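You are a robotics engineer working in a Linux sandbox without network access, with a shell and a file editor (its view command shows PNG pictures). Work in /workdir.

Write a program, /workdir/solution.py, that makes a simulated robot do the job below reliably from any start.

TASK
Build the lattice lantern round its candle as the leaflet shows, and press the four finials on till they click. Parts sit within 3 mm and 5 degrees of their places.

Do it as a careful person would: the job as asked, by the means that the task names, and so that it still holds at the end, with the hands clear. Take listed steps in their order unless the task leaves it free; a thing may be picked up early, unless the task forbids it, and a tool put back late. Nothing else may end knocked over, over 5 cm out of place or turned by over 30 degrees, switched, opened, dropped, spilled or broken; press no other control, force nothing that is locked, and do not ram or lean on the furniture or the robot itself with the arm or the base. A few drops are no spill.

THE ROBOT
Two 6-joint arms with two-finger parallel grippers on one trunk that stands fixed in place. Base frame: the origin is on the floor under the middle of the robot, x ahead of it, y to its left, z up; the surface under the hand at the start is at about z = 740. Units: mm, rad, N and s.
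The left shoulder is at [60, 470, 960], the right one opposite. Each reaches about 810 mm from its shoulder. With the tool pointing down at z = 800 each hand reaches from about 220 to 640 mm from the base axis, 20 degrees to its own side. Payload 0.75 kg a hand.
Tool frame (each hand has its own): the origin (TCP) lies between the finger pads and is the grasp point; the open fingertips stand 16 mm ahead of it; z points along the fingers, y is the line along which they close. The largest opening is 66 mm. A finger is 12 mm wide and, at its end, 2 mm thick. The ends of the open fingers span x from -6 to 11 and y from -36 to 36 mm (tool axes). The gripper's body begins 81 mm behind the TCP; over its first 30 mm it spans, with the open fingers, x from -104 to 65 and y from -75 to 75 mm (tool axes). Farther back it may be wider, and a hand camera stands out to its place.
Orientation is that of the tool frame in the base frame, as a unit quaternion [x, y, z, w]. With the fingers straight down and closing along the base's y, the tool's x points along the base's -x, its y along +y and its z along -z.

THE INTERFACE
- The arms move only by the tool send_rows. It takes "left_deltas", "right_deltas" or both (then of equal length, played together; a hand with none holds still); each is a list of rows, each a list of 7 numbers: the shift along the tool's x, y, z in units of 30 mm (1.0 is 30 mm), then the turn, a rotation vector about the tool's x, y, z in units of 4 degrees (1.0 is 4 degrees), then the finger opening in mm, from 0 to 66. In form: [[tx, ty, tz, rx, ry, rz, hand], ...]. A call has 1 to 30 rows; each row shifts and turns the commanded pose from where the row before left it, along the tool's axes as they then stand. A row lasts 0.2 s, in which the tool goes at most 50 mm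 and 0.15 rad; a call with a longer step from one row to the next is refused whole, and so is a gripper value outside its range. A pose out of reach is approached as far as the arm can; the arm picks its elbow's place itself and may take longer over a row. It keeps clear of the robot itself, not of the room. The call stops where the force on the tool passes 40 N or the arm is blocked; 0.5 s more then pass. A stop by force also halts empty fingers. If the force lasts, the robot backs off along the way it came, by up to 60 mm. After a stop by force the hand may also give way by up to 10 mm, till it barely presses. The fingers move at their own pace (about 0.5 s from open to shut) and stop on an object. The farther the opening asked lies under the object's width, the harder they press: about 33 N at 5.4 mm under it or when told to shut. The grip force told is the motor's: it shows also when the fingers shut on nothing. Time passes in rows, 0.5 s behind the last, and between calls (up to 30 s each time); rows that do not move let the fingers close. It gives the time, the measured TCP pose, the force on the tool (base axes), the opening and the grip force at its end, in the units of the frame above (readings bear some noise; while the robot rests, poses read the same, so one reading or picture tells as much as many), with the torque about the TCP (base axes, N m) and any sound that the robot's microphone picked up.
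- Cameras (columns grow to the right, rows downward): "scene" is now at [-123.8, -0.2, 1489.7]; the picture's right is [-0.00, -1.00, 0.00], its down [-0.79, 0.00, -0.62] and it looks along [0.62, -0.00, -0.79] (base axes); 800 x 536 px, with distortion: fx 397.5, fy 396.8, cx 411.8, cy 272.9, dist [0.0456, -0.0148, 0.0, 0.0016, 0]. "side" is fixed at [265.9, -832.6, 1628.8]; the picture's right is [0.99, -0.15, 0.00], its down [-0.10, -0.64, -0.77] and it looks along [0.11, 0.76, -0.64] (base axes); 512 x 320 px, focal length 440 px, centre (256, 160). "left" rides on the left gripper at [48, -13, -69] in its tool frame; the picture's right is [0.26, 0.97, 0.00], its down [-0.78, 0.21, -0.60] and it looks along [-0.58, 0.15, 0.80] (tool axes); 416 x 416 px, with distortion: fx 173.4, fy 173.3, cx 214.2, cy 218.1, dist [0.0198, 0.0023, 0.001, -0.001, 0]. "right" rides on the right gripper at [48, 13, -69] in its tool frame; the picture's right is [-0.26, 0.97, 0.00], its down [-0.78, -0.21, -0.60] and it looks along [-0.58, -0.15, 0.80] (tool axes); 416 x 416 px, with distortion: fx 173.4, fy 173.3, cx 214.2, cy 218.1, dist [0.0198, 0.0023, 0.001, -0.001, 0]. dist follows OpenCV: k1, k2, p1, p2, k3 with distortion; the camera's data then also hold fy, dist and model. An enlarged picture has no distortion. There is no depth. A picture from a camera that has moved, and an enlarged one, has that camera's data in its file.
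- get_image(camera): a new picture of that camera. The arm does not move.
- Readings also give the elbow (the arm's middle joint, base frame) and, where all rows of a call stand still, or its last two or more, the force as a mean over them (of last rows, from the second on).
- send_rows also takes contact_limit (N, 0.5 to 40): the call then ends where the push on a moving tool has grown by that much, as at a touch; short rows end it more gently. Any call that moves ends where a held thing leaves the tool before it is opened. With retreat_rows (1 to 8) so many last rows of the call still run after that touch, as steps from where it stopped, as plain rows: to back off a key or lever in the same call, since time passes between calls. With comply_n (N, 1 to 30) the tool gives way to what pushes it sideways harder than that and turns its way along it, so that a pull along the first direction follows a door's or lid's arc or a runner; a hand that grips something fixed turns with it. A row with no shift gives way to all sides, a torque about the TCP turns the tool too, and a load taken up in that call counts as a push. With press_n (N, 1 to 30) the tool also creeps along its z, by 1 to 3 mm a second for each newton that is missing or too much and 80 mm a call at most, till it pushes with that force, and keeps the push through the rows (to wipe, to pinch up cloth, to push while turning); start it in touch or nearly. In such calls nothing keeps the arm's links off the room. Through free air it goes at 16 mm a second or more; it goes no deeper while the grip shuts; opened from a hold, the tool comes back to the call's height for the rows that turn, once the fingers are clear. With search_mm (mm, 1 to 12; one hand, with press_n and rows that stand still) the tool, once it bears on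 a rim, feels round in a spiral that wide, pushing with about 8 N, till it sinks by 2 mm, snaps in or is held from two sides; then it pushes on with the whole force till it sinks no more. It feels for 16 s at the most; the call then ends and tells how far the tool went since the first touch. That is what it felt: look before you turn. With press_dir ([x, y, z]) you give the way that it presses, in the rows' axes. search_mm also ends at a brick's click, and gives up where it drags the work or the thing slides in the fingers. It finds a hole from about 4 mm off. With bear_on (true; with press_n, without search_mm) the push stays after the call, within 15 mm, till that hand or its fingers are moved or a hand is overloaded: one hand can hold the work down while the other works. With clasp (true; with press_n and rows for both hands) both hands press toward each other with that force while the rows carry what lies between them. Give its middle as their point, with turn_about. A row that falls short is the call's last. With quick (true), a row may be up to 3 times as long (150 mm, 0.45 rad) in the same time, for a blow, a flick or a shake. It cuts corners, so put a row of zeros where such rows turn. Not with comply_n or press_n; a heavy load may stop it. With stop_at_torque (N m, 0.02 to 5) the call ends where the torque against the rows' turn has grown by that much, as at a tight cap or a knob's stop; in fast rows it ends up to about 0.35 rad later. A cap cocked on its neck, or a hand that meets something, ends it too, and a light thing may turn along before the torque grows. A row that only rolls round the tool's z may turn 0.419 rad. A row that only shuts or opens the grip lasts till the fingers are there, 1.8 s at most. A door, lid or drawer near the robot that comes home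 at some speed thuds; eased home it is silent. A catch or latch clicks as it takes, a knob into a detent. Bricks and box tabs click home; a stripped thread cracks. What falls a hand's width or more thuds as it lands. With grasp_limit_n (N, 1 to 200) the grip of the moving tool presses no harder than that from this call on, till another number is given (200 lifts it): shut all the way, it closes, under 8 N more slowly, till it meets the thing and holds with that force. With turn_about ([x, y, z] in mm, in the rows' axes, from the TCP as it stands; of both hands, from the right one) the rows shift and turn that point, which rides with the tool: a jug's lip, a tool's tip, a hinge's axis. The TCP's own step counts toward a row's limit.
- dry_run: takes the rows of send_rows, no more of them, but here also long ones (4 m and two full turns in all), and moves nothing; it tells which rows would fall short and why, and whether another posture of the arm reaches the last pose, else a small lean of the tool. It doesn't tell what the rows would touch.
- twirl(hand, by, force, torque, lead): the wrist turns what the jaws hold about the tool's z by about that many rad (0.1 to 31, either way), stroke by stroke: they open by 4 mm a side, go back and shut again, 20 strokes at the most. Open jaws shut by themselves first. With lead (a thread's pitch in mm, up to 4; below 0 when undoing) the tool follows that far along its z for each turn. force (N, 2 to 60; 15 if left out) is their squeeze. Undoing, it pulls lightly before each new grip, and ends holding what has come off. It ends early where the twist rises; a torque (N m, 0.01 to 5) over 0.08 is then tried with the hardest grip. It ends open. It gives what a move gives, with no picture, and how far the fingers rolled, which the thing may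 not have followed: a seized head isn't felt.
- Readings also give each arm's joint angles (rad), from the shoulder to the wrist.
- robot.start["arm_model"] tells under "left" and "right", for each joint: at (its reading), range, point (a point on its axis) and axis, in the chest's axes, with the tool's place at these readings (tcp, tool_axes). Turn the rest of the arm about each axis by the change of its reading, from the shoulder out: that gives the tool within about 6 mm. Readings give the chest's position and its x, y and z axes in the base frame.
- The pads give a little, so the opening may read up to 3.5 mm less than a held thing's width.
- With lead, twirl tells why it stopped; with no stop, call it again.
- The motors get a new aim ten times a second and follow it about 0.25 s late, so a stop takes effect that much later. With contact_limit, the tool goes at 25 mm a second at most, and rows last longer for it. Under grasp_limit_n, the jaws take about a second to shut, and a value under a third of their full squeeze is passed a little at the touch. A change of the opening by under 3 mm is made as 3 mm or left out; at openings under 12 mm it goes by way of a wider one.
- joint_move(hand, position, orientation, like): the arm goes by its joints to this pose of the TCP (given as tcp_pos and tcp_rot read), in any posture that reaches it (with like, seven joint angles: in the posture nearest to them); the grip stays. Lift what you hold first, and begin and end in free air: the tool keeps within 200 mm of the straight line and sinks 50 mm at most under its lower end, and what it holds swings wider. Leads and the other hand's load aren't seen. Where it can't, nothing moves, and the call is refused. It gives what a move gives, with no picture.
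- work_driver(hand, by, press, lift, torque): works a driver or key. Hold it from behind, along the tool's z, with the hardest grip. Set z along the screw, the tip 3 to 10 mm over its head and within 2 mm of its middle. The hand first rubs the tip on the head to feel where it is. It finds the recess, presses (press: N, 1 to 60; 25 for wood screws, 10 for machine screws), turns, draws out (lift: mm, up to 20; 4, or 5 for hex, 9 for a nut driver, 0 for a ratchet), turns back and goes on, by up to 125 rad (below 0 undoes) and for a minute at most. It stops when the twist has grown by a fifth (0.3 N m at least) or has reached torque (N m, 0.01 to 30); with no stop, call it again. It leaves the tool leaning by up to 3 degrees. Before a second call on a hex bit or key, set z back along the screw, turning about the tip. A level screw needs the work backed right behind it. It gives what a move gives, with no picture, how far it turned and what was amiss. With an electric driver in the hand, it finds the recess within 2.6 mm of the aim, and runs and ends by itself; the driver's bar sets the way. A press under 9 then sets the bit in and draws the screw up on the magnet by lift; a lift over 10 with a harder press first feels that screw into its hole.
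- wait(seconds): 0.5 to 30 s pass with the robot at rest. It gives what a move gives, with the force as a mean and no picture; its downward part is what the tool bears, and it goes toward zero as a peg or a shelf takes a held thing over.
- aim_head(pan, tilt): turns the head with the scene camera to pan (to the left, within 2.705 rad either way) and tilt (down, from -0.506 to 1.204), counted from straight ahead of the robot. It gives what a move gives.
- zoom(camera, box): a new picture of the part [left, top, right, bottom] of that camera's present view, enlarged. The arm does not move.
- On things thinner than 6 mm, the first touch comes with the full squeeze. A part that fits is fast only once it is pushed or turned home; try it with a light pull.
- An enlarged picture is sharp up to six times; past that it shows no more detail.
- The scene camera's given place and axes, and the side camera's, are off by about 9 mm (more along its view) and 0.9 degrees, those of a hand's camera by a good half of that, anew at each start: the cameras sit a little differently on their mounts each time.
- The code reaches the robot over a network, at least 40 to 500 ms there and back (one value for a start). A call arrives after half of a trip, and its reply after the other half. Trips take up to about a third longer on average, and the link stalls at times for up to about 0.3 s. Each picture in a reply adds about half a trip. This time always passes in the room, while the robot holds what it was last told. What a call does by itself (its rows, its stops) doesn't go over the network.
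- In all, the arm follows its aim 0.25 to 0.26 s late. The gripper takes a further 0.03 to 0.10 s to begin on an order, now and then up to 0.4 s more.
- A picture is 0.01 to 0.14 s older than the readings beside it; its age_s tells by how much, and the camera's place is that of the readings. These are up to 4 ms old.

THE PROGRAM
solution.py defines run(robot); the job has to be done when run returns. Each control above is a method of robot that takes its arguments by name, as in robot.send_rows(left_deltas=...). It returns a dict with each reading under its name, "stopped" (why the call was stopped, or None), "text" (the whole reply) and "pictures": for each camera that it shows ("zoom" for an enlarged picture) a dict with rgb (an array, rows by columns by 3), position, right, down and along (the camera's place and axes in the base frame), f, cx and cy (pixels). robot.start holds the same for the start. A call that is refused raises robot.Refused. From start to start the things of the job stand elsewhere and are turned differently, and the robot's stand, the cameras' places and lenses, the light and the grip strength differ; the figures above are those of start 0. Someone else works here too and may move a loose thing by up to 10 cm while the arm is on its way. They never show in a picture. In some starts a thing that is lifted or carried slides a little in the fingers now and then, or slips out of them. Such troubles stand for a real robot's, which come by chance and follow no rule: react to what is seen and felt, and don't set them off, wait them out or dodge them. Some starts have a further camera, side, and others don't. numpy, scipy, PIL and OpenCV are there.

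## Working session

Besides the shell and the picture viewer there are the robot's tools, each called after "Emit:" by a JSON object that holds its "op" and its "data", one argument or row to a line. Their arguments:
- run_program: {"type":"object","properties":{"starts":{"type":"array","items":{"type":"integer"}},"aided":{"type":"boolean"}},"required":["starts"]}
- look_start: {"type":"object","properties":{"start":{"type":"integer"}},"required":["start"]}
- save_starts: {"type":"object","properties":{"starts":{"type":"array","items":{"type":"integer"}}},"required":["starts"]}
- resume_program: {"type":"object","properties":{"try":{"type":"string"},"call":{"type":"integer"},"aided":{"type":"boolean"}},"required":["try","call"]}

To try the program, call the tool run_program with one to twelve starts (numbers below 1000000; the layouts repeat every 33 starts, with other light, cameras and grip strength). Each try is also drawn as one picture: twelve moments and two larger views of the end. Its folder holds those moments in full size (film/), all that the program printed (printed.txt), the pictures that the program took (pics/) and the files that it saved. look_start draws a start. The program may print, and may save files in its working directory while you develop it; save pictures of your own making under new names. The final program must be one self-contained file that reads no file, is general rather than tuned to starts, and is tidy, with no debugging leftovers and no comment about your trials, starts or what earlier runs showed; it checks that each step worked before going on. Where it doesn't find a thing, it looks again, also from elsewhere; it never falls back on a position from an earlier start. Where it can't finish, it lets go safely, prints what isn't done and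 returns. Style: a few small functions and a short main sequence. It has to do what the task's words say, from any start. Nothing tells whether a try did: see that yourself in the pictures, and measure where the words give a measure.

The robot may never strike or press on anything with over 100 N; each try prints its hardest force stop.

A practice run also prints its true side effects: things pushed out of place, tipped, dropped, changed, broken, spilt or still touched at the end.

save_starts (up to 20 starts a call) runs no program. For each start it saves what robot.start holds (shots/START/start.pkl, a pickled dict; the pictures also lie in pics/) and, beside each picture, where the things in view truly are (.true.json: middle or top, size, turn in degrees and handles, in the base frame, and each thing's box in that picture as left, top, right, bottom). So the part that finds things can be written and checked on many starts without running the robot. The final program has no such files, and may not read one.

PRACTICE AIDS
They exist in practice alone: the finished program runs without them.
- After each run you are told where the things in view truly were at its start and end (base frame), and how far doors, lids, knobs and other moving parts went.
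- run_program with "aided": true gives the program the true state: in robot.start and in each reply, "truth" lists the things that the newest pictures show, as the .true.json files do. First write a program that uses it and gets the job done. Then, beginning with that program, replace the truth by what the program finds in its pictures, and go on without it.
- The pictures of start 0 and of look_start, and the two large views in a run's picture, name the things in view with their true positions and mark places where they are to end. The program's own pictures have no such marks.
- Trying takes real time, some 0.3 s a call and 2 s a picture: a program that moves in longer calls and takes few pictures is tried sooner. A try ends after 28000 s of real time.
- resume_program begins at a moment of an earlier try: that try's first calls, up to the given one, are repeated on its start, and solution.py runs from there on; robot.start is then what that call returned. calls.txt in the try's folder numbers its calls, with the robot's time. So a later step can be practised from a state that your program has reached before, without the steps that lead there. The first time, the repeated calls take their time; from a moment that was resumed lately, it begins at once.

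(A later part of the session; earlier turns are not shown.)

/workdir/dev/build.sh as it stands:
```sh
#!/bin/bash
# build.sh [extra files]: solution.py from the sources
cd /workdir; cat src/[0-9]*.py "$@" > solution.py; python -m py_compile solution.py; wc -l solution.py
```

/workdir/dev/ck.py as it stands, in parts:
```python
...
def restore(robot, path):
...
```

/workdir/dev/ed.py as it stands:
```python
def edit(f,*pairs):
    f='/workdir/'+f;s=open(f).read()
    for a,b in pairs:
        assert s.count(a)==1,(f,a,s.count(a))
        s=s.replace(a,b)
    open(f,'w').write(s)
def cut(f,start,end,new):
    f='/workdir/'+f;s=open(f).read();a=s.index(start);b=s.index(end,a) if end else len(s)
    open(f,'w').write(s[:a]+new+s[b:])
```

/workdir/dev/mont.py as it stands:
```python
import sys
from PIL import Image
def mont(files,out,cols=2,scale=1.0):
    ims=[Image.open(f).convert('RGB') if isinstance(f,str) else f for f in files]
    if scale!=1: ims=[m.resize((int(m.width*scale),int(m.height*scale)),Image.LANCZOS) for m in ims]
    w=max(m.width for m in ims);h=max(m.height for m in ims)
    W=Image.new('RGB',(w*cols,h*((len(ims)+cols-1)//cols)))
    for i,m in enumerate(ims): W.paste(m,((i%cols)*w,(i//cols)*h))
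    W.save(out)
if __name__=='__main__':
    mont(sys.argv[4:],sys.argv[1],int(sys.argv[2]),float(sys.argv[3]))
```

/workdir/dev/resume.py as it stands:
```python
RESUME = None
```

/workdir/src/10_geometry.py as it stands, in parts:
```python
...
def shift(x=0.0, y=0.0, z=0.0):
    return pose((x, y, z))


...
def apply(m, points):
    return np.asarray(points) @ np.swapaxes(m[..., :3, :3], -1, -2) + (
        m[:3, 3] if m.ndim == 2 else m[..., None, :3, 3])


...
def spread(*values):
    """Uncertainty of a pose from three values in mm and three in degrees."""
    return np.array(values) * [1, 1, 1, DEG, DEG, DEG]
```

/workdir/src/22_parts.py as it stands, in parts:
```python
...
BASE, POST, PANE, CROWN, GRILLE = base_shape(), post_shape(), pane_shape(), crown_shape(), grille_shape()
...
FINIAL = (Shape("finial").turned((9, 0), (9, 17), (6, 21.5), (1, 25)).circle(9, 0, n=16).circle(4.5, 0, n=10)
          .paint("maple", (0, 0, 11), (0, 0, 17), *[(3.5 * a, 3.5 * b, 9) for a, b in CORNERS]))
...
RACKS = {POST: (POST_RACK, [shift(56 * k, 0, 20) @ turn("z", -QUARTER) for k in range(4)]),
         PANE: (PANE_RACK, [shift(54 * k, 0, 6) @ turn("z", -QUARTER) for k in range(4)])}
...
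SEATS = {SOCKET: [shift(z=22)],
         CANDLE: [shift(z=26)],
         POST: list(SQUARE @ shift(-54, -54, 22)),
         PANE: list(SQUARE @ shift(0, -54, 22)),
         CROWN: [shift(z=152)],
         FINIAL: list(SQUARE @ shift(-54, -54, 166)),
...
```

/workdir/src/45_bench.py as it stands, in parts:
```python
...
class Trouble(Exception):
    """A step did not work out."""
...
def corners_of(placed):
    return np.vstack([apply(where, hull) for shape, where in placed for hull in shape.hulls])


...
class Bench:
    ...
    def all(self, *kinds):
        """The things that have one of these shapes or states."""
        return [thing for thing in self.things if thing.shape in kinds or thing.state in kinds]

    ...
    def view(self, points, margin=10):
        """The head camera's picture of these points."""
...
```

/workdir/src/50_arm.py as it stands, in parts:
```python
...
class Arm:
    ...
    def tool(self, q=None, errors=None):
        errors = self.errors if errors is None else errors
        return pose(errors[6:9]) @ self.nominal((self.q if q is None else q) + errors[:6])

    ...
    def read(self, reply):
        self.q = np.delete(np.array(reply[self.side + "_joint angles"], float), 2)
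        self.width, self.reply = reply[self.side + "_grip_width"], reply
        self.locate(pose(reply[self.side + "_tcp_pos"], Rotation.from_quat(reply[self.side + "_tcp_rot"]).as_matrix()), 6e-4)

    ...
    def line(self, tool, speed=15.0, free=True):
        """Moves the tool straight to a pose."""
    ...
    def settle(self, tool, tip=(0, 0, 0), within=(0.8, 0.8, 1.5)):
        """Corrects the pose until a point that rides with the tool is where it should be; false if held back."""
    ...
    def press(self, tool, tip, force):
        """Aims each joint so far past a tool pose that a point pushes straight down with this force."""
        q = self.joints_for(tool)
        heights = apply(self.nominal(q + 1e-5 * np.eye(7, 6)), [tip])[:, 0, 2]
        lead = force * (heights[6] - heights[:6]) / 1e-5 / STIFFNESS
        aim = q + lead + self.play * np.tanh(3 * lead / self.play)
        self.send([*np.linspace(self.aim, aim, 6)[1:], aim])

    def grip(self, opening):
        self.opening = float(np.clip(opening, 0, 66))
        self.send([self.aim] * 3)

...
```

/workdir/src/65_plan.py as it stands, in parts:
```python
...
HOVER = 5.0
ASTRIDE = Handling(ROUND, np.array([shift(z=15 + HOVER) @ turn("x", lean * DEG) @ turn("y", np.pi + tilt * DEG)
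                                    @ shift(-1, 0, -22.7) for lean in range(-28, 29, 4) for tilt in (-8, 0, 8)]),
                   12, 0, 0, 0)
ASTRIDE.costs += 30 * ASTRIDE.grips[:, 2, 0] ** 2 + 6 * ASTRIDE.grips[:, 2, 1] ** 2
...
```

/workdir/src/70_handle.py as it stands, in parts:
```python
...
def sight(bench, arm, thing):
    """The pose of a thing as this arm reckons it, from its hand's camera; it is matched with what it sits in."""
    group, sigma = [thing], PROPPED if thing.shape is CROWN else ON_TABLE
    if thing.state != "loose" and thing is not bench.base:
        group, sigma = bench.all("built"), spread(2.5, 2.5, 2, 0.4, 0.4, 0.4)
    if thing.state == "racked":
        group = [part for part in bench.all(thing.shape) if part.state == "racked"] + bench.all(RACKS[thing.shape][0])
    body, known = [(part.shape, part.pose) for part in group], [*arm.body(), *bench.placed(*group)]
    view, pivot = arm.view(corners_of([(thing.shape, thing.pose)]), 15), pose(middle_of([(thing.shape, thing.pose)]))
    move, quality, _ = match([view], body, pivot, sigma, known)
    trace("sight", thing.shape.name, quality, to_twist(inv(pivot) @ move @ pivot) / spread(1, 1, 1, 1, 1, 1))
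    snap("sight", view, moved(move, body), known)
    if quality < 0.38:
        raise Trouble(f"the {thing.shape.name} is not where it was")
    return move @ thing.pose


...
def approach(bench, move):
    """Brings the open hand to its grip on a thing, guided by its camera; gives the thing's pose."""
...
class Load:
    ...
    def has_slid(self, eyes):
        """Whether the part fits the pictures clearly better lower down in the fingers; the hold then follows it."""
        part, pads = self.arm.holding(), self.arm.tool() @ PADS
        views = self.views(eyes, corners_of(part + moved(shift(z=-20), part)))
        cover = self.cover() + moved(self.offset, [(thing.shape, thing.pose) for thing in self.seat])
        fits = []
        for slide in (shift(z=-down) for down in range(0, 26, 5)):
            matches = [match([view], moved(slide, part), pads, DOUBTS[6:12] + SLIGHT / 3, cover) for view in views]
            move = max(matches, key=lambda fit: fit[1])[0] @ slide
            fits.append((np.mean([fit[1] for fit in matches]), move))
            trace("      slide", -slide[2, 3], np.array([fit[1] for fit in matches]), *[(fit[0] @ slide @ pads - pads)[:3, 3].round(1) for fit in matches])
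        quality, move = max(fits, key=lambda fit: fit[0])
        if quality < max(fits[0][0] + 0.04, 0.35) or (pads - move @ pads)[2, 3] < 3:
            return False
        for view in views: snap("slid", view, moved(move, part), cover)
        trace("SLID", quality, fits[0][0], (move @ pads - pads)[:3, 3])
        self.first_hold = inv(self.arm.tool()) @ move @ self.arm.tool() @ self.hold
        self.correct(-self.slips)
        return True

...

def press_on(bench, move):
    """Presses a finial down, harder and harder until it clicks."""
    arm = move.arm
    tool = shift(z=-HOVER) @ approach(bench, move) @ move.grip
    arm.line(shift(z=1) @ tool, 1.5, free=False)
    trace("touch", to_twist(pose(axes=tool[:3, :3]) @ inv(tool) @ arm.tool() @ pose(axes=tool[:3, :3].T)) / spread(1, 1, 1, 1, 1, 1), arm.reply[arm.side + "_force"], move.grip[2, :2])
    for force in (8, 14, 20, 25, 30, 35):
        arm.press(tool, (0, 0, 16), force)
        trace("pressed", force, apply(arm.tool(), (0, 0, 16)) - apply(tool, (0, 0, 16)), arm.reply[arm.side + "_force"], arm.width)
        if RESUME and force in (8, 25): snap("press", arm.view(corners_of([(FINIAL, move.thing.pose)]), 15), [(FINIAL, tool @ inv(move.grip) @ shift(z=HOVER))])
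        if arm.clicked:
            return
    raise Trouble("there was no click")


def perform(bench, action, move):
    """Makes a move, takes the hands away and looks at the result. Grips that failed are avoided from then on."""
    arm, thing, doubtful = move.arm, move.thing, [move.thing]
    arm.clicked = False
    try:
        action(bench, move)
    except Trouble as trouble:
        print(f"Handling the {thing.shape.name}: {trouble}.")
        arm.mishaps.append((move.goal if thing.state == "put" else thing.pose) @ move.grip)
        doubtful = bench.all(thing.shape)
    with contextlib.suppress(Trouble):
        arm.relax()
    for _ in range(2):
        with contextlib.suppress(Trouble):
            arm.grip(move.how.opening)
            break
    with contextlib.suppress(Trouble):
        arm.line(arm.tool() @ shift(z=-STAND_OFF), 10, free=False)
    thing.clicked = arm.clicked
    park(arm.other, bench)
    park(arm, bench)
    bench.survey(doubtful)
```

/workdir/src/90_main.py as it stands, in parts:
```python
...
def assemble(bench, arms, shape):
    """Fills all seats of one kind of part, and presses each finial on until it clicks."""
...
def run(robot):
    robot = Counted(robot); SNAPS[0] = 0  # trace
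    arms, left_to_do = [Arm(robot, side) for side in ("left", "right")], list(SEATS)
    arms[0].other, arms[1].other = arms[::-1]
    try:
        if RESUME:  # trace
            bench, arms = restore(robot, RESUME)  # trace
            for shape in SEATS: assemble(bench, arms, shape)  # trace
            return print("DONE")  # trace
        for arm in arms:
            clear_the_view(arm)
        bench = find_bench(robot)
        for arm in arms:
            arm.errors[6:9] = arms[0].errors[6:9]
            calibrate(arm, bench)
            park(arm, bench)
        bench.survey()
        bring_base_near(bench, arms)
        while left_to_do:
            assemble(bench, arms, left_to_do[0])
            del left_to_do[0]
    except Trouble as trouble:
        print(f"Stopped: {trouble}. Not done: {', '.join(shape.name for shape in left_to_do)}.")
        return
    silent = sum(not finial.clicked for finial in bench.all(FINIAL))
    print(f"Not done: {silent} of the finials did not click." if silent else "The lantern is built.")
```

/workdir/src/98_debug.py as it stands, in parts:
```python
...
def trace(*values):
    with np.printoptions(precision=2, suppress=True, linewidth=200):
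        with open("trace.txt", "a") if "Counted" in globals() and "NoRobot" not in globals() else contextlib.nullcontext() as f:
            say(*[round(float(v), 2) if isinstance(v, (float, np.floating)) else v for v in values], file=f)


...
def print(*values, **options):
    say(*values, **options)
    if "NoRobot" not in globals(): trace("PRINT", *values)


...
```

```bash
cat /tmp/bash_jobs.1000/b5e1c38d1aa4/rc 2>/dev/null; cat /tmp/bash_jobs.1000/b5e1c38d1aa4/stdout | cut -c1-420; cd /workdir/dev; cat o1.txt o2.txt | cut -c1-420; ps aux | grep t12 | head
```

```text
0
0 site 95,-182,15 l30 c1.3 | xsoc | xcan | xfin | xfin | pos: l10@102 l15@102 l15@102 l15@102 | pan: r28@108 l36@116 *r48@108 l36@116 r28@108 | fin: r80f l50 r30 press r-8/-0(0.3) l-16/-0(0.8) l0/-0(0.1) 76s
3 site 95,-182,0 r50 c4.3 | xsoc | pos: *l10@102 r45@102 *l15@102 l40@102 l25@102 l40@102 | pan: r8@108 r8@108 r16@108 r24@108 | fin: r70 *r100(3) r50 r70 press r0/-0(0.1) r-16/-0(0.7) r0/-0(0.1) 73s
6 site 95,-162,15 r30 c1.7 | xsoc | xfin | pos: l25@102 l10@102 l15@102 l20@102 | pan: r24@108 r8@108 r8@108 r24@108 | fin: r70 r80f *r110f(4) r50 press l-4/-0(0.1) r-8/-0(0.3) r0/-0(0.1) 118s
9 site 95,-182,0 r30 c1.7 | xgri | xfin | xfin | pos: *l10@102 r45@102 *l15@102 l40@102 l25@102 l40@102 | pan: r16@108 r8@108 r8@108 r24@108 | fin: r50 r50 *r124s(4) *r125f(5) l50 press r0/-0(0.1) r0/-0(0.1) r-16/-0(0.7) 114s
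12 site 95,-182,15 l20 c0.4 | xfin | pos: l20@102 l10@102 l10@102 l10@102 | pan: r28@108 r12@108 r12@108 r28@108 | fin: *r90(3) r50 l50(4) r50 press l0/-0(0.1) l0/-0(0.1) r-12/-0(0.4) 109s
15 site 95,-182,0 l40 c3.2 | xsoc | pos: l10@102 l20@102 *l15@102 l45@102 l30@102 | pan: r24@108 r36@116 r8@108 r8@108 | fin: r50 r60 r70 press l-16/-0(0.7) l4/-0(0.1) r0/-0(0.1) 52s
18 site 95,-162,15 l30 c2.1 | xsoc | xfin | xfin | pos: l10@102 l20@102 l25@102 l15@102 | pan: r8@108 r8@108 r24@108 r24@108 | fin: r70 r50 r80f press r-8/-0(0.3) l-4/-0(0.1) r0/-0(0.1) 101s
21 site 95,-182,0 r40 c2.8 | xsoc | xfin | pos: *l10@102 r45@102 *l15@102 l40@102 l25@102 l40@102 | pan: r8@108 r8@108 r16@108 r24@108 | fin: *r90(4) r50 r50 *r130s(5) r60 press r0/-0(0.1) r0/-0(0.1) r0/-0(0.1) 151s
24 site 95,-182,30 l20 c0.7 | xsoc | xcan | pos: l10@102 l10@102 l10@102 l10@102 | pan: l28@108 r24@108 r24@108 r36@116(3) | fin: r60 *r110(5) r50 r60 press l0/-0(0.1) r-4/-0(0.1) l-8/-0(0.3) 87s
27 site 95,-162,15 r20 c1.4 | pos: l25@102 l10@102 l15@102 l20@102 | pan: r8@108 r24@108 r8@108 r24@108 | fin: r50 *r95f(5) r50 r70 press l-4/-0(0.1) r0/-0(0.1) r-8/-0(0.3) 94s
29 site 95,-182,0 r20 c0.9 | xgri | xfin | xfin | can: r50(3) | pos: r45@102 r30@102 l15@102 l25@102 | pan: r12@108 r8@108 r8@108 r8@108 | fin: r60 r60 r80f press r0/-0(0.1) r0/-0(0.1) r0/-0(0.1) 109s
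32 site 95,-182,15 r30 c3.1 | pos: l25@102 l10@102 l15@102 l20@102 | pan: r8@108 r8@108 r24@108 r24@108 | fin: r60 *r106s r60 *r56s(4) r60 press l0/-0(0.1) r-4/-0(0.1) r0/-0(0.1) 72s
790:CHECKPOINT 631 ['pos', 'pos', 'pos', 'pos', 'pan', 'pan', 'pan', 'bas', 'soc', 'can']
848:CHECKPOINT 674 ['pos', 'pos', 'pos', 'pos', 'pan', 'pan', 'pan', 'bas', 'soc', 'can']
906:CHECKPOINT 718 ['pos', 'pos', 'pos', 'pos', 'pan', 'pan', 'pan', 'bas', 'soc', 'can']
970:CHECKPOINT 762 ['pos', 'pos', 'pos', 'pos', 'pan', 'pan', 'pan', 'bas', 'soc', 'can']
1040:CHECKPOINT 811 ['pos', 'pos', 'pos', 'pos', 'pan', 'pan', 'pan', 'bas', 'soc', 'can']
../runs/025_start99/trace.txt:118:CHECKPOINT 151 ['bas']
../runs/025_start99/trace.txt:204:CHECKPOINT 213 ['bas', 'soc']
../runs/025_start99/trace.txt:244:CHECKPOINT 248 ['bas', 'soc', 'can']
../runs/025_start99/trace.txt:286:CHECKPOINT 285 ['pos', 'bas', 'soc', 'can']
../runs/025_start99/trace.txt:542:TROUBLE the post does not go in 18.9
../runs/025_start99/trace.txt:566:CHECKPOINT 460 ['pos', 'bas', 'soc', 'can']
../runs/025_start99/trace.txt:608:CHECKPOINT 497 ['pos', 'pos', 'bas', 'soc', 'c
../runs/025_start99/trace.txt:632:TROUBLE the left hand is held back 18.9
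../runs/025_start99/trace.txt:649:CHECKPOINT 535 ['pos', 'pos', 'bas', 'soc', 'c
../runs/025_start99/trace.txt:694:CHECKPOINT 576 ['pos', 'pos', 'bas', 'soc', 'c
../runs/025_start102/trace.txt:128:CHECKPOINT 144 ['bas']
../runs/025_start102/trace.txt:168:CHECKPOINT 178 ['bas', 'soc']
../runs/025_start102/trace.txt:216:CHECKPOINT 216 ['bas', 'soc', 'can']
../runs/025_start102/trace.txt:328:CHECKPOINT 294 ['pos', 'bas', 'soc', 'can']
../runs/025_start102/trace.txt:373:CHECKPOINT 331 ['pos', 'bas', 'soc', 'can']
../runs/025_start102/trace.txt:420:CHECKPOINT 369 ['pos', 'pos', 'bas', 'soc', '
../runs/025_start102/trace.txt:473:CHECKPOINT 414 ['pos', 'pos', 'pos', 'bas', '
../runs/025_start102/trace.txt:496:TROUBLE the left hand is held back 19.0
../runs/025_start102/trace.txt:582:CHECKPOINT 486 ['pos', 'pos', 'pos', 'bas', '
../runs/025_start102/trace.txt:643:CHECKPOINT 534 ['pos', 'pos', 'pos', 'pos', '
../runs/025_start102/trace.txt:754:CHECKPOINT 601 ['pos', 'pos', 'pos', 'pos', '
../runs/025_start102/trace.txt:810:CHECKPOINT 645 ['pos', 'pos', 'pos', 'pos', '
../runs/025_start102/trace.txt:867:CHECKPOINT 688 ['pos', 'pos', 'pos', 'pos', '
../runs/025_start102/trace.txt:888:TROUBLE the pane and its place cannot be seen
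../runs/025_start102/trace.txt:917:CHECKPOINT 761 ['pos', 'pos', 'pos', 'pos', '
../runs/025_start102/trace.txt:988:CHECKPOINT 821 ['pos', 'pos', 'pos', 'pos', '
../runs/025_start102/trace.txt:1101:CHECKPOINT 892 ['pos', 'pos', 'pos', 'pos', 
../runs/025_start120/trace.txt:123:CHECKPOINT 146 ['bas']
../runs/025_start120/trace.txt:226:CHECKPOINT 216 ['bas', 'soc']
../runs/025_start120/trace.txt:248:TROUBLE the right hand is held back 35.5
0 site 95,-182,15 l30 c1.3 | xsoc | xcan | xfin | xfin | pos: l10@102 l15@102 l15@102 l15@102 | pan: r28@108 l36@116 *r48@108 l36@116 r28@108 | fin: r80f l50 r30 press r-8/-0(0.3) l-16/-0(0.8) l0/-0(0.1) 76s
3 site 95,-182,0 r50 c4.3 | xsoc | pos: *l10@102 r45@102 *l15@102 l40@102 l25@102 l40@102 | pan: r8@108 r8@108 r16@108 r24@108 | fin: r70 *r100(3) r50 r70 press r0/-0(0.1) r-16/-0(0.7) r0/-0(0.1) 73s
6 site 95,-162,15 r30 c1.7 | xsoc | xfin | pos: l25@102 l10@102 l15@102 l20@102 | pan: r24@108 r8@108 r8@108 r24@108 | fin: r70 r80f *r110f(4) r50 press l-4/-0(0.1) r-8/-0(0.3) r0/-0(0.1) 118s
9 site 95,-182,0 r30 c1.7 | xgri | xfin | xfin | pos: *l10@102 r45@102 *l15@102 l40@102 l25@102 l40@102 | pan: r16@108 r8@108 r8@108 r24@108 | fin: r50 r50 *r124s(4) *r125f(5) l50 press r0/-0(0.1) r0/-0(0.1) r-16/-0(0.7) 114s
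12 site 95,-182,15 l20 c0.4 | xfin | pos: l20@102 l10@102 l10@102 l10@102 | pan: r28@108 r12@108 r12@108 r28@108 | fin: *r90(3) r50 l50(4) r50 press l0/-0(0.1) l0/-0(0.1) r-12/-0(0.4) 109s
15 site 95,-182,0 l40 c3.2 | xsoc | pos: l10@102 l20@102 *l15@102 l45@102 l30@102 | pan: r24@108 r36@116 r8@108 r8@108 | fin: r50 r60 r70 press l-16/-0(0.7) l4/-0(0.1) r0/-0(0.1) 52s
18 site 95,-162,15 l30 c2.1 | xsoc | xfin | xfin | pos: l10@102 l20@102 l25@102 l15@102 | pan: r8@108 r8@108 r24@108 r24@108 | fin: r70 r50 r80f press r-8/-0(0.3) l-4/-0(0.1) r0/-0(0.1) 101s
21 site 95,-182,0 r40 c2.8 | xsoc | xfin | pos: *l10@102 r45@102 *l15@102 l40@102 l25@102 l40@102 | pan: r8@108 r8@108 r16@108 r24@108 | fin: *r90(4) r50 r50 *r130s(5) r60 press r0/-0(0.1) r0/-0(0.1) r0/-0(0.1) 151s
24 site 95,-182,30 l20 c0.7 | xsoc | xcan | pos: l10@102 l10@102 l10@102 l10@102 | pan: l28@108 r24@108 r24@108 r36@116(3) | fin: r60 *r110(5) r50 r60 press l0/-0(0.1) r-4/-0(0.1) l-8/-0(0.3) 87s
27 site 95,-162,15 r20 c1.4 | pos: l25@102 l10@102 l15@102 l20@102 | pan: r8@108 r24@108 r8@108 r24@108 | fin: r50 *r95f(5) r50 r70 press l-4/-0(0.1) r0/-0(0.1) r-8/-0(0.3) 94s
29 site 95,-182,0 r20 c0.9 | xgri | xfin | xfin | can: r50(3) | pos: r45@102 r30@102 l15@102 l25@102 | pan: r12@108 r8@108 r8@108 r8@108 | fin: r60 r60 r80f press r0/-0(0.1) r0/-0(0.1) r0/-0(0.1) 109s
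32 site 95,-182,15 r30 c3.1 | pos: l25@102 l10@102 l15@102 l20@102 | pan: r8@108 r8@108 r24@108 r24@108 | fin: r60 *r106s r60 *r56s(4) r60 press l0/-0(0.1) r-4/-0(0.1) r0/-0(0.1) 72s
agent     8870  0.0  0.0   4320  2660 ?        S    14:52   0:00 grep t12
```

```bash
cd /workdir; grep -n -e CHECKP -e "^plan finial" runs/025_start114/trace.txt | grep -B1 "plan finial" | sed -n 1,12p | cut -c1-150; python - <<'E'
import ast,builtins
src=''.join(open(f).read() for f in sorted(__import__('glob').glob('/workdir/src/[0-9]*.py')))+open('/workdir/dev/ck.py').read()+"RESUME=None\n"
import symtable
t=symtable.symtable(src,'s','exec');g={s.get_name() for s in t.get_symbols() if s.is_assigned() or s.is_imported() or s.is_namespace()}
def walk(t):
    for s in t.get_symbols():
        if s.is_global() and s.is_referenced() and s.get_name() not in g and not hasattr(builtins,s.get_name()): print('undefined',s.get_name(),t.get_name())
    for c in t.get_children(): walk(c)
walk(t)
E
```

```text
1142:CHECKPOINT 884 ['pos', 'pos', 'pos', 'pos', 'pan', 'pan', 'pan', 'pan', 'bas', 'cro', 'soc', 'can']
1143:plan finial 4.64 0 1 1.38 right 50.0
1206:CHECKPOINT 938 ['pos', 'pos', 'pos', 'pos', 'pan', 'pan', 'pan', 'pan', 'bas', 'cro', 'soc', 'can']
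1207:plan finial 4.2 0 1 0.94 left 30.0
1261:CHECKPOINT 987 ['pos', 'pos', 'pos', 'pos', 'pan', 'pan', 'pan', 'pan', 'bas', 'cro', 'soc', 'can']
1262:plan finial 4.35 0 2 1.09 left 50.0
1306:CHECKPOINT 1030 ['pos', 'pos', 'pos', 'pos', 'pan', 'pan', 'pan', 'pan', 'bas', 'cro', 'soc', 'can', 'fin']
1307:plan finial 3.26 1 0 1.08 right 60.0
1363:CHECKPOINT 1083 ['pos', 'pos', 'pos', 'pos', 'pan', 'pan', 'pan', 'pan', 'bas', 'cro', 'soc', 'can', 'fin']
1364:plan finial 3.12 0 2 1.11 right 60.0
1419:CHECKPOINT 1134 ['pos', 'pos', 'pos', 'pos', 'pan', 'pan', 'pan', 'pan', 'bas', 'cro', 'soc', 'can', 'fin']
1420:plan finial 2.98 1 0 0.93 right 30.0
```

```bash
cd /workdir; echo "RESUME = '/workdir/runs/025_start114/ck884.pkl'" > dev/resume.py; dev/build.sh dev/ck.py dev/resume.py
```

```text
1808 solution.py
```

Emit:
{"op": "resume_program", "data": {
  "try": "025_start114",
  "call": 884
}}

```text
start 114: the program crashed; ended at 2281 s after 0 calls; force stops 0; side effects: none; picture: runs/026_start114/film.png
truly, at the start (base frame, mm): lantern base middle [553.0, -3.0, 754.0], turned 156.0 degrees; brass candle socket middle [367.0, -125.0, 751.0], turned -159.0 degrees; battery candle middle [367.0, 124.0, 774.0], turned -52.0 degrees; grooved post middle [441.0, 145.0, 830.0], turned -90.0 degrees; grooved post middle [497.0, 145.0, 830.0], turned -90.0 degrees; grooved post middle [553.0, 145.0, 830.0], turned -90.0 degrees; grooved post middle [609.0, 145.0, 830.0], turned -90.0 degrees; lattice pane middle [444.0, -180.0, 810.0], turned -90.0 degrees; lattice pane middle [498.0, -180.0, 810.0], turned -90.0 degrees; lattice pane middle [552.0, -180.0, 810.0], turned -90.0 degrees; lattice pane middle [606.0, -180.0, 810.0], turned -90.0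 degrees; crown frame middle [620.0, 253.0, 754.0], turned -3.0 degrees; lattice grille middle [373.0, 255.0, 757.0], turned -83.0 degrees; finial middle [416.0, -281.0, 749.0], turned 144.0 degrees; finial middle [413.0, -330.0, 749.0], turned -32.0 degrees; finial middle [492.0, -294.0, 749.0], turned 94.0 degrees
truly, at the end (base frame, mm): lantern base middle [381.0, 21.0, 754.0], turned -167.0 degrees; brass candle socket middle [381.0, 21.0, 773.0], turned -53.0 degrees; battery candle middle [381.0, 21.0, 800.0], turned -98.0 degrees; grooved post middle [446.0, -20.0, 832.0], turned 102.0 degrees; grooved post middle [422.0, 86.0, 832.0], turned -167.0 degrees; grooved post middle [340.0, -43.0, 832.0], turned 13.0 degrees; grooved post middle [317.0, 62.0, 832.0], turned -78.0 degrees; lattice pane middle [329.0, 10.0, 826.0], turned -77.0 degrees; lattice pane middle [393.0, -31.0, 826.0], turned -167.0 degrees; lattice pane middle [434.0, 33.0, 826.0], turned -78.0 degrees; lattice pane middle [369.0, 74.0, 826.0], turned 13.0 degrees; crown frame middle [381.0, 21.0, 899.0], turned -77.0 degrees; lattice grille middle [373.0, 255.0, 757.0], turned -83.0 degrees; finial middle [416.0, -281.0, 749.0], turned 144.0 degrees; finial middle [413.0, -330.0, 749.0], turned -32.0 degrees; finial middle [492.0, -294.0, 749.0], turned 94.0 degrees
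Traceback (most recent call last):
  File "solution.py", line 1713, in run
    arms, left_to_do = [Arm(robot, side) for side in ("left", "right")], list(SEATS)
                        ~~~^^^^^^^^^^^^^
  File "solution.py", line 795, in __init__
    self.lens = View(robot.start["pictures"][side])
                     ~~~~~~~~~~~~~~~~~~~~~~~^^^^^^
KeyError: 'left'
```

```bash
cd /workdir/dev; python - <<'E'
from ed import *
s=open('/workdir/src/90_main.py').read()
if 'if RESUME: return resumed' not in s:
    edit('src/90_main.py',
('''        if RESUME:  # trace
            bench, arms = restore(robot, RESUME)  # trace
            for shape in SEATS: assemble(bench, arms, shape)  # trace
            return print("DONE")  # trace
''',''),
('''SNAPS[0] = 0  # trace
''','''SNAPS[0] = 0  # trace
    if RESUME: return resumed(robot)  # trace
'''))
    open('/workdir/dev/ck.py','a').write('''

def resumed(robot):
    bench, arms = restore(robot, RESUME)
    try:
        for shape in SEATS: assemble(bench, arms, shape)
        print("DONE", [t.clicked for t in bench.all(FINIAL)])
    except Trouble as t:
        print("Stopped", t)
''')
E
cd /workdir; dev/build.sh dev/ck.py dev/resume.py; tail -45 src/90_main.py | sed -n 18,45p
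```

```text
1814 solution.py
        else:
            look_around(bench, arms, shape)
    raise Trouble(f"a {shape.name} could not be put in its place")


def run(robot):
    robot = Counted(robot); SNAPS[0] = 0  # trace
    if RESUME: return resumed(robot)  # trace
    arms, left_to_do = [Arm(robot, side) for side in ("left", "right")], list(SEATS)
    arms[0].other, arms[1].other = arms[::-1]
    try:
        for arm in arms:
            clear_the_view(arm)
        bench = find_bench(robot)
        for arm in arms:
            arm.errors[6:9] = arms[0].errors[6:9]
            calibrate(arm, bench)
            park(arm, bench)
        bench.survey()
        bring_base_near(bench, arms)
        while left_to_do:
            assemble(bench, arms, left_to_do[0])
            del left_to_do[0]
    except Trouble as trouble:
        print(f"Stopped: {trouble}. Not done: {', '.join(shape.name for shape in left_to_do)}.")
        return
    silent = sum(not finial.clicked for finial in bench.all(FINIAL))
    print(f"Not done: {silent} of the finials did not click." if silent else "The lantern is built.")
```

Emit:
{"op": "resume_program", "data": {
  "try": "025_start114",
  "call": 884
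}}

```text
start 114: the program ran to its end; ended at 2920 s after 244 calls; force stops 0; side effects: none; picture: runs/027_start114/film.png
truly, at the start (base frame, mm): lantern base middle [553.0, -3.0, 754.0], turned 156.0 degrees; brass candle socket middle [367.0, -125.0, 751.0], turned -159.0 degrees; battery candle middle [367.0, 124.0, 774.0], turned -52.0 degrees; grooved post middle [441.0, 145.0, 830.0], turned -90.0 degrees; grooved post middle [497.0, 145.0, 830.0], turned -90.0 degrees; grooved post middle [553.0, 145.0, 830.0], turned -90.0 degrees; grooved post middle [609.0, 145.0, 830.0], turned -90.0 degrees; lattice pane middle [444.0, -180.0, 810.0], turned -90.0 degrees; lattice pane middle [498.0, -180.0, 810.0], turned -90.0 degrees; lattice pane middle [552.0, -180.0, 810.0], turned -90.0 degrees; lattice pane middle [606.0, -180.0, 810.0], turned -90.0 degrees; crown frame middle [620.0, 253.0, 754.0], turned -3.0 degrees; lattice grille middle [373.0, 255.0, 757.0], turned -83.0 degrees; finial middle [416.0, -281.0, 749.0], turned 144.0 degrees; finial middle [413.0, -330.0, 749.0], turned -32.0 degrees; finial middle [492.0, -294.0, 749.0], turned 94.0 degrees
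truly, at the end (base frame, mm): lantern base middle [381.0, 21.0, 754.0], turned -167.0 degrees; grooved post middle [445.0, -20.0, 832.0], turned 102.0 degrees; grooved post middle [422.0, 86.0, 832.0], turned -168.0 degrees; grooved post middle [340.0, -43.0, 832.0], turned 13.0 degrees; grooved post middle [317.0, 62.0, 832.0], turned -77.0 degrees; lattice pane middle [328.0, 9.0, 826.0], turned -78.0 degrees; lattice pane middle [393.0, -32.0, 826.0], turned -168.0 degrees; lattice pane middle [434.0, 33.0, 826.0], turned -78.0 degrees; lattice pane middle [369.0, 74.0, 826.0], turned 13.0 degrees; crown frame middle [381.0, 21.0, 899.0], turned -77.0 degrees; lattice grille middle [382.0, 21.0, 916.0], turned 102.0 degrees; finial middle [422.0, 86.0, 919.0], turned -152.0 degrees; finial middle [445.0, -20.0, 919.0], turned -79.0 degrees; finial middle [340.0, -43.0, 919.0], turned -153.0 degrees; finial middle [317.0, 62.0, 919.0], turned -152.0 degrees; finishing caddy middle [490.0, 542.0, 755.0], turned -90.0 degrees
DONE [True, True, True, True]
```

```bash
cd /workdir; grep -e ^touch -e ^pressed -e HEARD -e "slide " -e SLID -e PRINT -e "^sight" -e "^refit True fin" runs/027_start114/trace.txt | sed -E 's/ +/ /g' | cut -c1-150 | head -70; ls runs/027_start114 | grep press | head; ls runs/027_start114/film
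```

```text
sight finial 0.66 [ 0.9 0.14 0.58 -0. 0.01 1.98]
 slide -0.0 [0.75 0.56] [-0.1 0. -0.1] [ 1.7 1.2 -0.7]
 slide 5.0 [0.62 0.55] [-0.8 -0.7 -2.9] [ 1.8 1.2 -0.7]
 slide 10.0 [0.43 0.27] [-1. -1.1 -9.1] [ 0.7 0.8 -9.1]
 slide 15.0 [0.29 0.17] [ -1.6 -1.8 -13.1] [ 1.4 1. -11.6]
 slide 20.0 [0.32 0.19] [ -1.6 -1.6 -19.4] [ 4. 2.2 -17. ]
 slide 25.0 [0.15 0.15] [ -6. -4.4 -23.8] [ 1.1 1.7 -27. ]
pressed 4 [ 0.6 0.19 1.1 0.03 -0.15 0.05] [-0.3, -1.1, 7.0]
refit True finial 0.37 [ 0.49 -0.2 0.39 -0. 0.01 -0. ]
sight finial 0.45 [-0.75 -0.67 1.37 -0.06 -0.03 0.01]
HEARD snap
touch [ 1.17 -1.08 5.32 -0.73 -0.7 -0.03] [2.8, -3.6, 6.6] [-0. 0.07]
pressed 8 [ 1.39 -0.56 5.1 ] [1.4, -0.7, 13.3] 11.5
refit True finial 0.48 [-0.01 0.01 -0.02 -0. -0.01 0. ]
sight finial 0.57 [ 1.18 1.07 -0.27 0. -0.04 -0.93]
 slide -0.0 [0.51 0.56] [-0.3 -0.4 -0.7] [-0.4 -0.5 0.2]
 slide 5.0 [0.53 0.48] [-0.5 -1.3 -2.4] [-0.4 -0.4 0.1]
 slide 10.0 [0.18 0.18] [-0.7 -2.4 -5.6] [ -0.6 0.2 -10.1]
 slide 15.0 [0.04 0.19] [ 0.5 -3.8 -12.6] [ -0.1 -3.1 -14.8]
 slide 20.0 [0.06 0.14] [ -1. 1.5 -18.3] [ -0.3 -1.5 -16.1]
 slide 25.0 [0.12 0.09] [ -1.7 1.1 -23. ] [ 0.3 1.2 -17. ]
pressed 4 [ 0.63 0.52 1.27 0.26 0.06 -0.04] [1.3, -0.1, 7.9]
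refit True finial 0.43 [ 0.4 0.12 0.36 -0.02 -0.02 0. ]
sight finial 0.69 [ 0.57 0.17 0.43 0. -0.09 -0.02]
touch [-0.43 0.1 -1.01 0.17 0.01 -0.31] [0.5, 1.9, 1.7] [-0. 0.28]
pressed 8 [-1.11 -0.64 -1.7 ] [-2.0, -3.0, 7.8] 12.8
pressed 14 [-1.14 -0.96 -3.55] [0.9, 0.1, 12.1] 13.8
pressed 20 [-1.17 -0.93 -4.5 ] [-2.1, -1.6, 15.3] 14.1
pressed 25 [-1.21 -1.04 -4.93] [-1.6, -2.5, 17.6] 14.6
HEARD snap
pressed 30 [-1.79 -1.15 -8.39] [1.3, 1.9, 19.2] 16.3
refit True finial 0.32 [-0.19 0.04 -0.2 -0. -0. 0. ]
sight finial 0.6 [ 0.19 0.18 0.06 0.03 0.03 -0.66]
 slide -0.0 [0.53 0.58] [-0.2 -0.1 -0.2] [ 0.9 0.9 -0.1]
 slide 5.0 [0.5 0.51] [-0.3 -0.6 -0.9] [-0.1 0.6 0.1]
 slide 10.0 [0.23 0.17] [-0.3 -0.8 -7.2] [ 1.3 1.7 -2.7]
 slide 15.0 [0.09 0.21] [ -1. -0.9 -13.6] [ 1.7 2.2 -14.1]
 slide 20.0 [0.05 0.26] [ -3.3 -1.7 -19. ] [ -2.3 -1.9 -16.7]
 slide 25.0 [0.08 0.28] [ -3.7 -2. -24.2] [ -0.8 -1.7 -23. ]
pressed 4 [ 0.44 0.61 1.25 0.6 0.01 -0.31] [0.2, 0.5, 5.9]
refit True finial 0.59 [ 0.52 -0.22 0.42 -0.01 0. -0. ]
sight finial 0.4 [ 0.81 0.45 -1.58 0.29 -0.25 -0.1 ]
touch [-0.24 0.25 0.48 0.03 0.02 0.04] [-0.5, -1.3, 2.1] [-0. 0.]
pressed 8 [ 0.24 -0.39 -1.51] [-0.8, -0.4, 7.6] 13.1
pressed 14 [ 0.75 -0.12 -2.65] [0.4, 0.2, 13.8] 13.9
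pressed 20 [ 0.55 -0.4 -2.87] [1.0, 1.3, 16.9] 14.1
HEARD snap
pressed 25 [ 0.23 -0.3 -4.03] [0.7, 1.3, 20.1] 14.7
refit True finial 0.63 [ 0.18 0.15 0.13 -0.01 0. -0. ]
sight finial 0.6 [ 2.21 0.67 -0.48 -0.01 -0.04 1.5 ]
 slide -0.0 [0.74 0.45] [-0.1 -0.1 -0.4] [ 1.9 1.3 -0.5]
 slide 5.0 [0.61 0.45] [-0.9 -0.8 -2. ] [ 2.2 1.4 -0.6]
 slide 10.0 [0.27 0.08] [-2.2 -2.1 -5.9] [ 1.1 0.9 -7.6]
 slide 15.0 [0.12 0.14] [ -1.6 -1.3 -14.1] [-4.5 -3.2 -9.3]
 slide 20.0 [0.04 0.26] [ 2.9 2.6 -22.3] [ -4.6 -4.2 -21. ]
 slide 25.0 [0.13 0.23] [ 2.6 0.4 -24.8] [ -5. -4.3 -21.1]
pressed 4 [ 0.97 0.25 0.25 0.15 -0.24 -0.13] [-1.6, -1.4, 7.2]
HEARD snap
refit True finial 0.6 [ 0.08 0.02 0.04 -0.01 -0. -0. ]
sight grille 0.74 [-2.87 -0.87 1.38 0.4 -0.02 0.24]
 slide -0.0 [0.65 0.66] [-0. 0.1 -0.1] [ 0.1 -0. 0.4]
 slide 5.0 [0.63 0.64] [-0. 0.3 -0.1] [ 0.1 -0. 0.4]
 slide 10.0 [0.23 0.31] [ 1.1 -0.5 -8.9] [ 0.5 -2.3 -4. ]
 slide 15.0 [0.2 0.29] [ 0.6 3.3 -11.7] [ 0.9 -2.3 -14.8]
 slide 20.0 [0.19 0.2 ] [ 0.2 0.6 -21.6] [ 0.7 -5.4 -22.9]
 slide 25.0 [0.24 0.2 ] [ 0.8 2. -22.6] [ 0.7 -5.7 -23.6]
pressed 4 [ 0.61 -0.49 0.27 -0.12 -0.07 -0.14] [-0.4, -1.4, 6.7]
PRINT DONE [True, True, True, True]
s009_press.jpg
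s020_press.jpg
s021_press.jpg
s032_press.jpg
s033_press.jpg
00_2281s.png
01_2281s.png
02_2402s.png
03_2402s.png
04_2534s.png
05_2534s.png
06_2669s.png
07_2669s.png
08_2813s.png
09_2813s.png
10_2920s.png
11_2920s.png
```

```bash
cd /workdir; r=runs/027_start114; python dev/mont.py pics/a.png 4 0.9 $r/s008*.jpg $r/s009*.jpg $r/s019*.jpg $r/s020*.jpg $r/s021*.jpg $r/s031*.jpg $r/s032*.jpg $r/s033*.jpg; grep -A12 "^sight finial 0.45" $r/trace.txt | cut -c1-120
```

```text
sight finial 0.45 [-0.75 -0.67  1.37 -0.06 -0.03  0.01]
      [s008]
   FORCE [5.1, -3.9, 1.4]
   settle [0.02 1.46 0.26]
   settle [-0.12 -0.17 -1.3 ]
HEARD  snap
touch [ 1.17 -1.08  5.32 -0.73 -0.7  -0.03] [2.8, -3.6, 6.6] [-0.    0.07]
pressed 8 [ 1.39 -0.56  5.1 ] [1.4, -0.7, 13.3] 11.5
   creep [ 0.86 -0.39 -0.39  0.1  -0.18 -0.06]
      [s009]
refit True post 0.69 [-0.33  0.1   0.   -0.05 -0.06 -0.15]
      [s010]
refit True finial 0.48 [-0.01  0.01 -0.02 -0.   -0.01  0.  ]
```

View /workdir/pics/a.png

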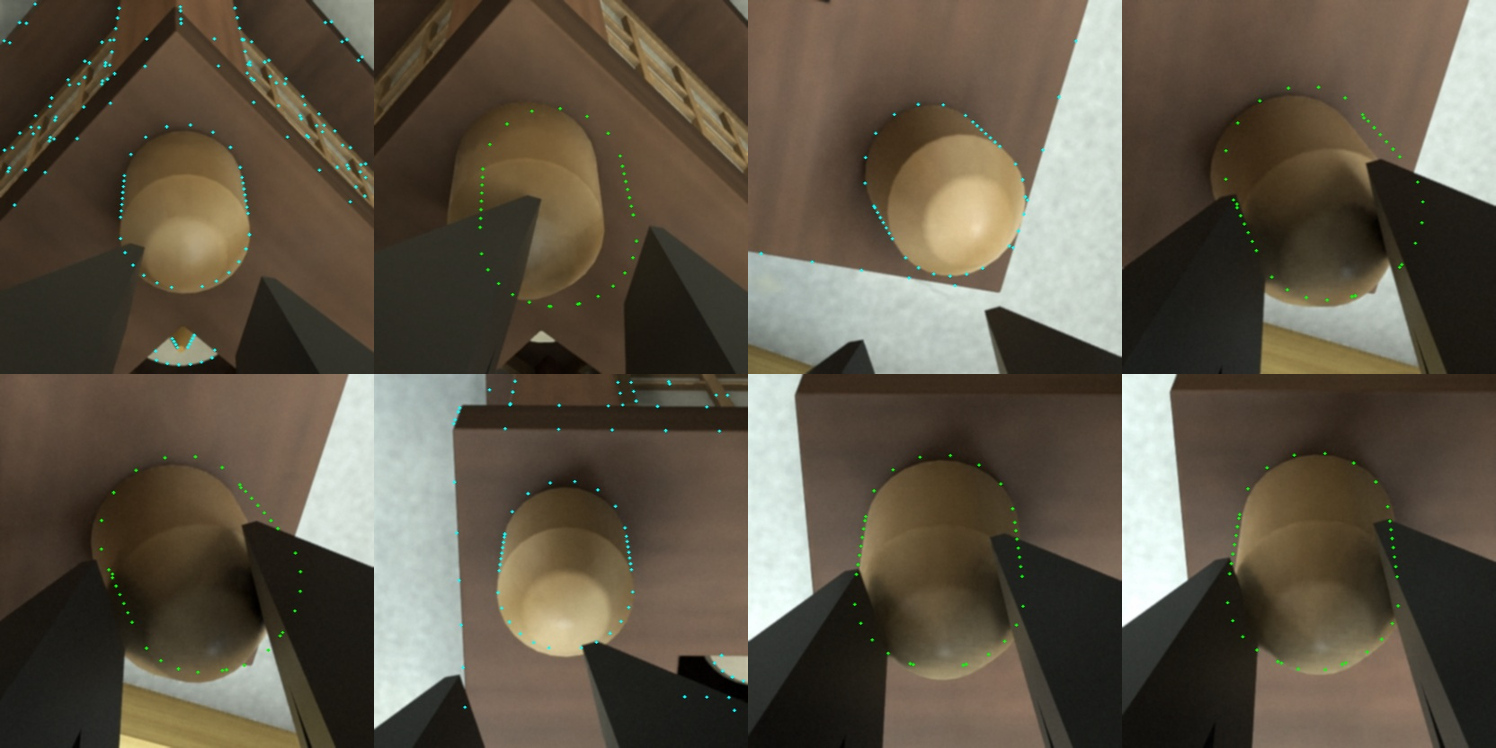

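```bash
cd /workdir/dev; python - <<'E'
from ed import *
edit('src/65_plan.py',('shift(z=15 + HOVER)','shift(z=17.2 + HOVER)'),('shift(-1, 0, -22.7) for lean in range(-28, 29, 4)','shift(-1, 0, -21.7) for lean in range(-24, 25, 4)'),('                   12, 0, 0, 0)','                   8, 0, 0, 0)'))
edit('src/70_handle.py',
('''    if thing.state != "loose" and thing is not bench.base:
        group, sigma = bench.all("built"), spread(2.5, 2.5, 2, 0.4, 0.4, 0.4)
    if thing.state == "racked":
        group = [part for part in bench.all(thing.shape) if part.state == "racked"] + bench.all(RACKS[thing.shape][0])
''','''    if thing.state == "racked":
        group = [part for part in bench.all(thing.shape) if part.state == "racked"] + bench.all(RACKS[thing.shape][0])
    if thing.state == "built" and thing.shape is FINIAL:
        group += bench.all(CROWN)
    if len(group) > 1:
        sigma = spread(2.5, 2.5, 2, 0.4, 0.4, 0.4)
'''),
('''arm.view(corners_of([(thing.shape, thing.pose)]), 15), pose''','''arm.view(corners_of([(thing.shape, thing.pose)]), 20), pose'''),
('fits[0][0] + 0.04','fits[0][0] + 0.05'))
cut('src/70_handle.py','def press_on','def perform','''def press_on(bench, move):
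    """Presses a finial down, harder and harder until it clicks."""
    arm, tips = move.arm, (0, 0, 16)
    approach(bench, move)
    above = sight(bench, arm, move.thing) @ move.grip
    arm.settle(above, tips, (0.7, 0.7, 2))
    arm.line(shift(z=1 - HOVER) @ above, 1.5, free=False)
    for force in (8, 13, 18, 23, 27, 31):
        if arm.clicked:
            return
        trace("pressing", force, apply(arm.tool(), tips) - apply(shift(z=-HOVER) @ above, tips), arm.reply[arm.side + "_force"], arm.width, move.grip[2, :2])
        sunk = np.clip((above - arm.tool())[2, 3], HOVER - 2, HOVER + 5)
        arm.press(shift(z=-sunk) @ above, tips, force)
    if not arm.clicked:
        raise Trouble("there was no click")


''')
E
cd /workdir; echo "RESUME = None" > dev/resume.py; dev/build.sh dev/ck.py dev/resume.py
```

```text
1818 solution.py
```

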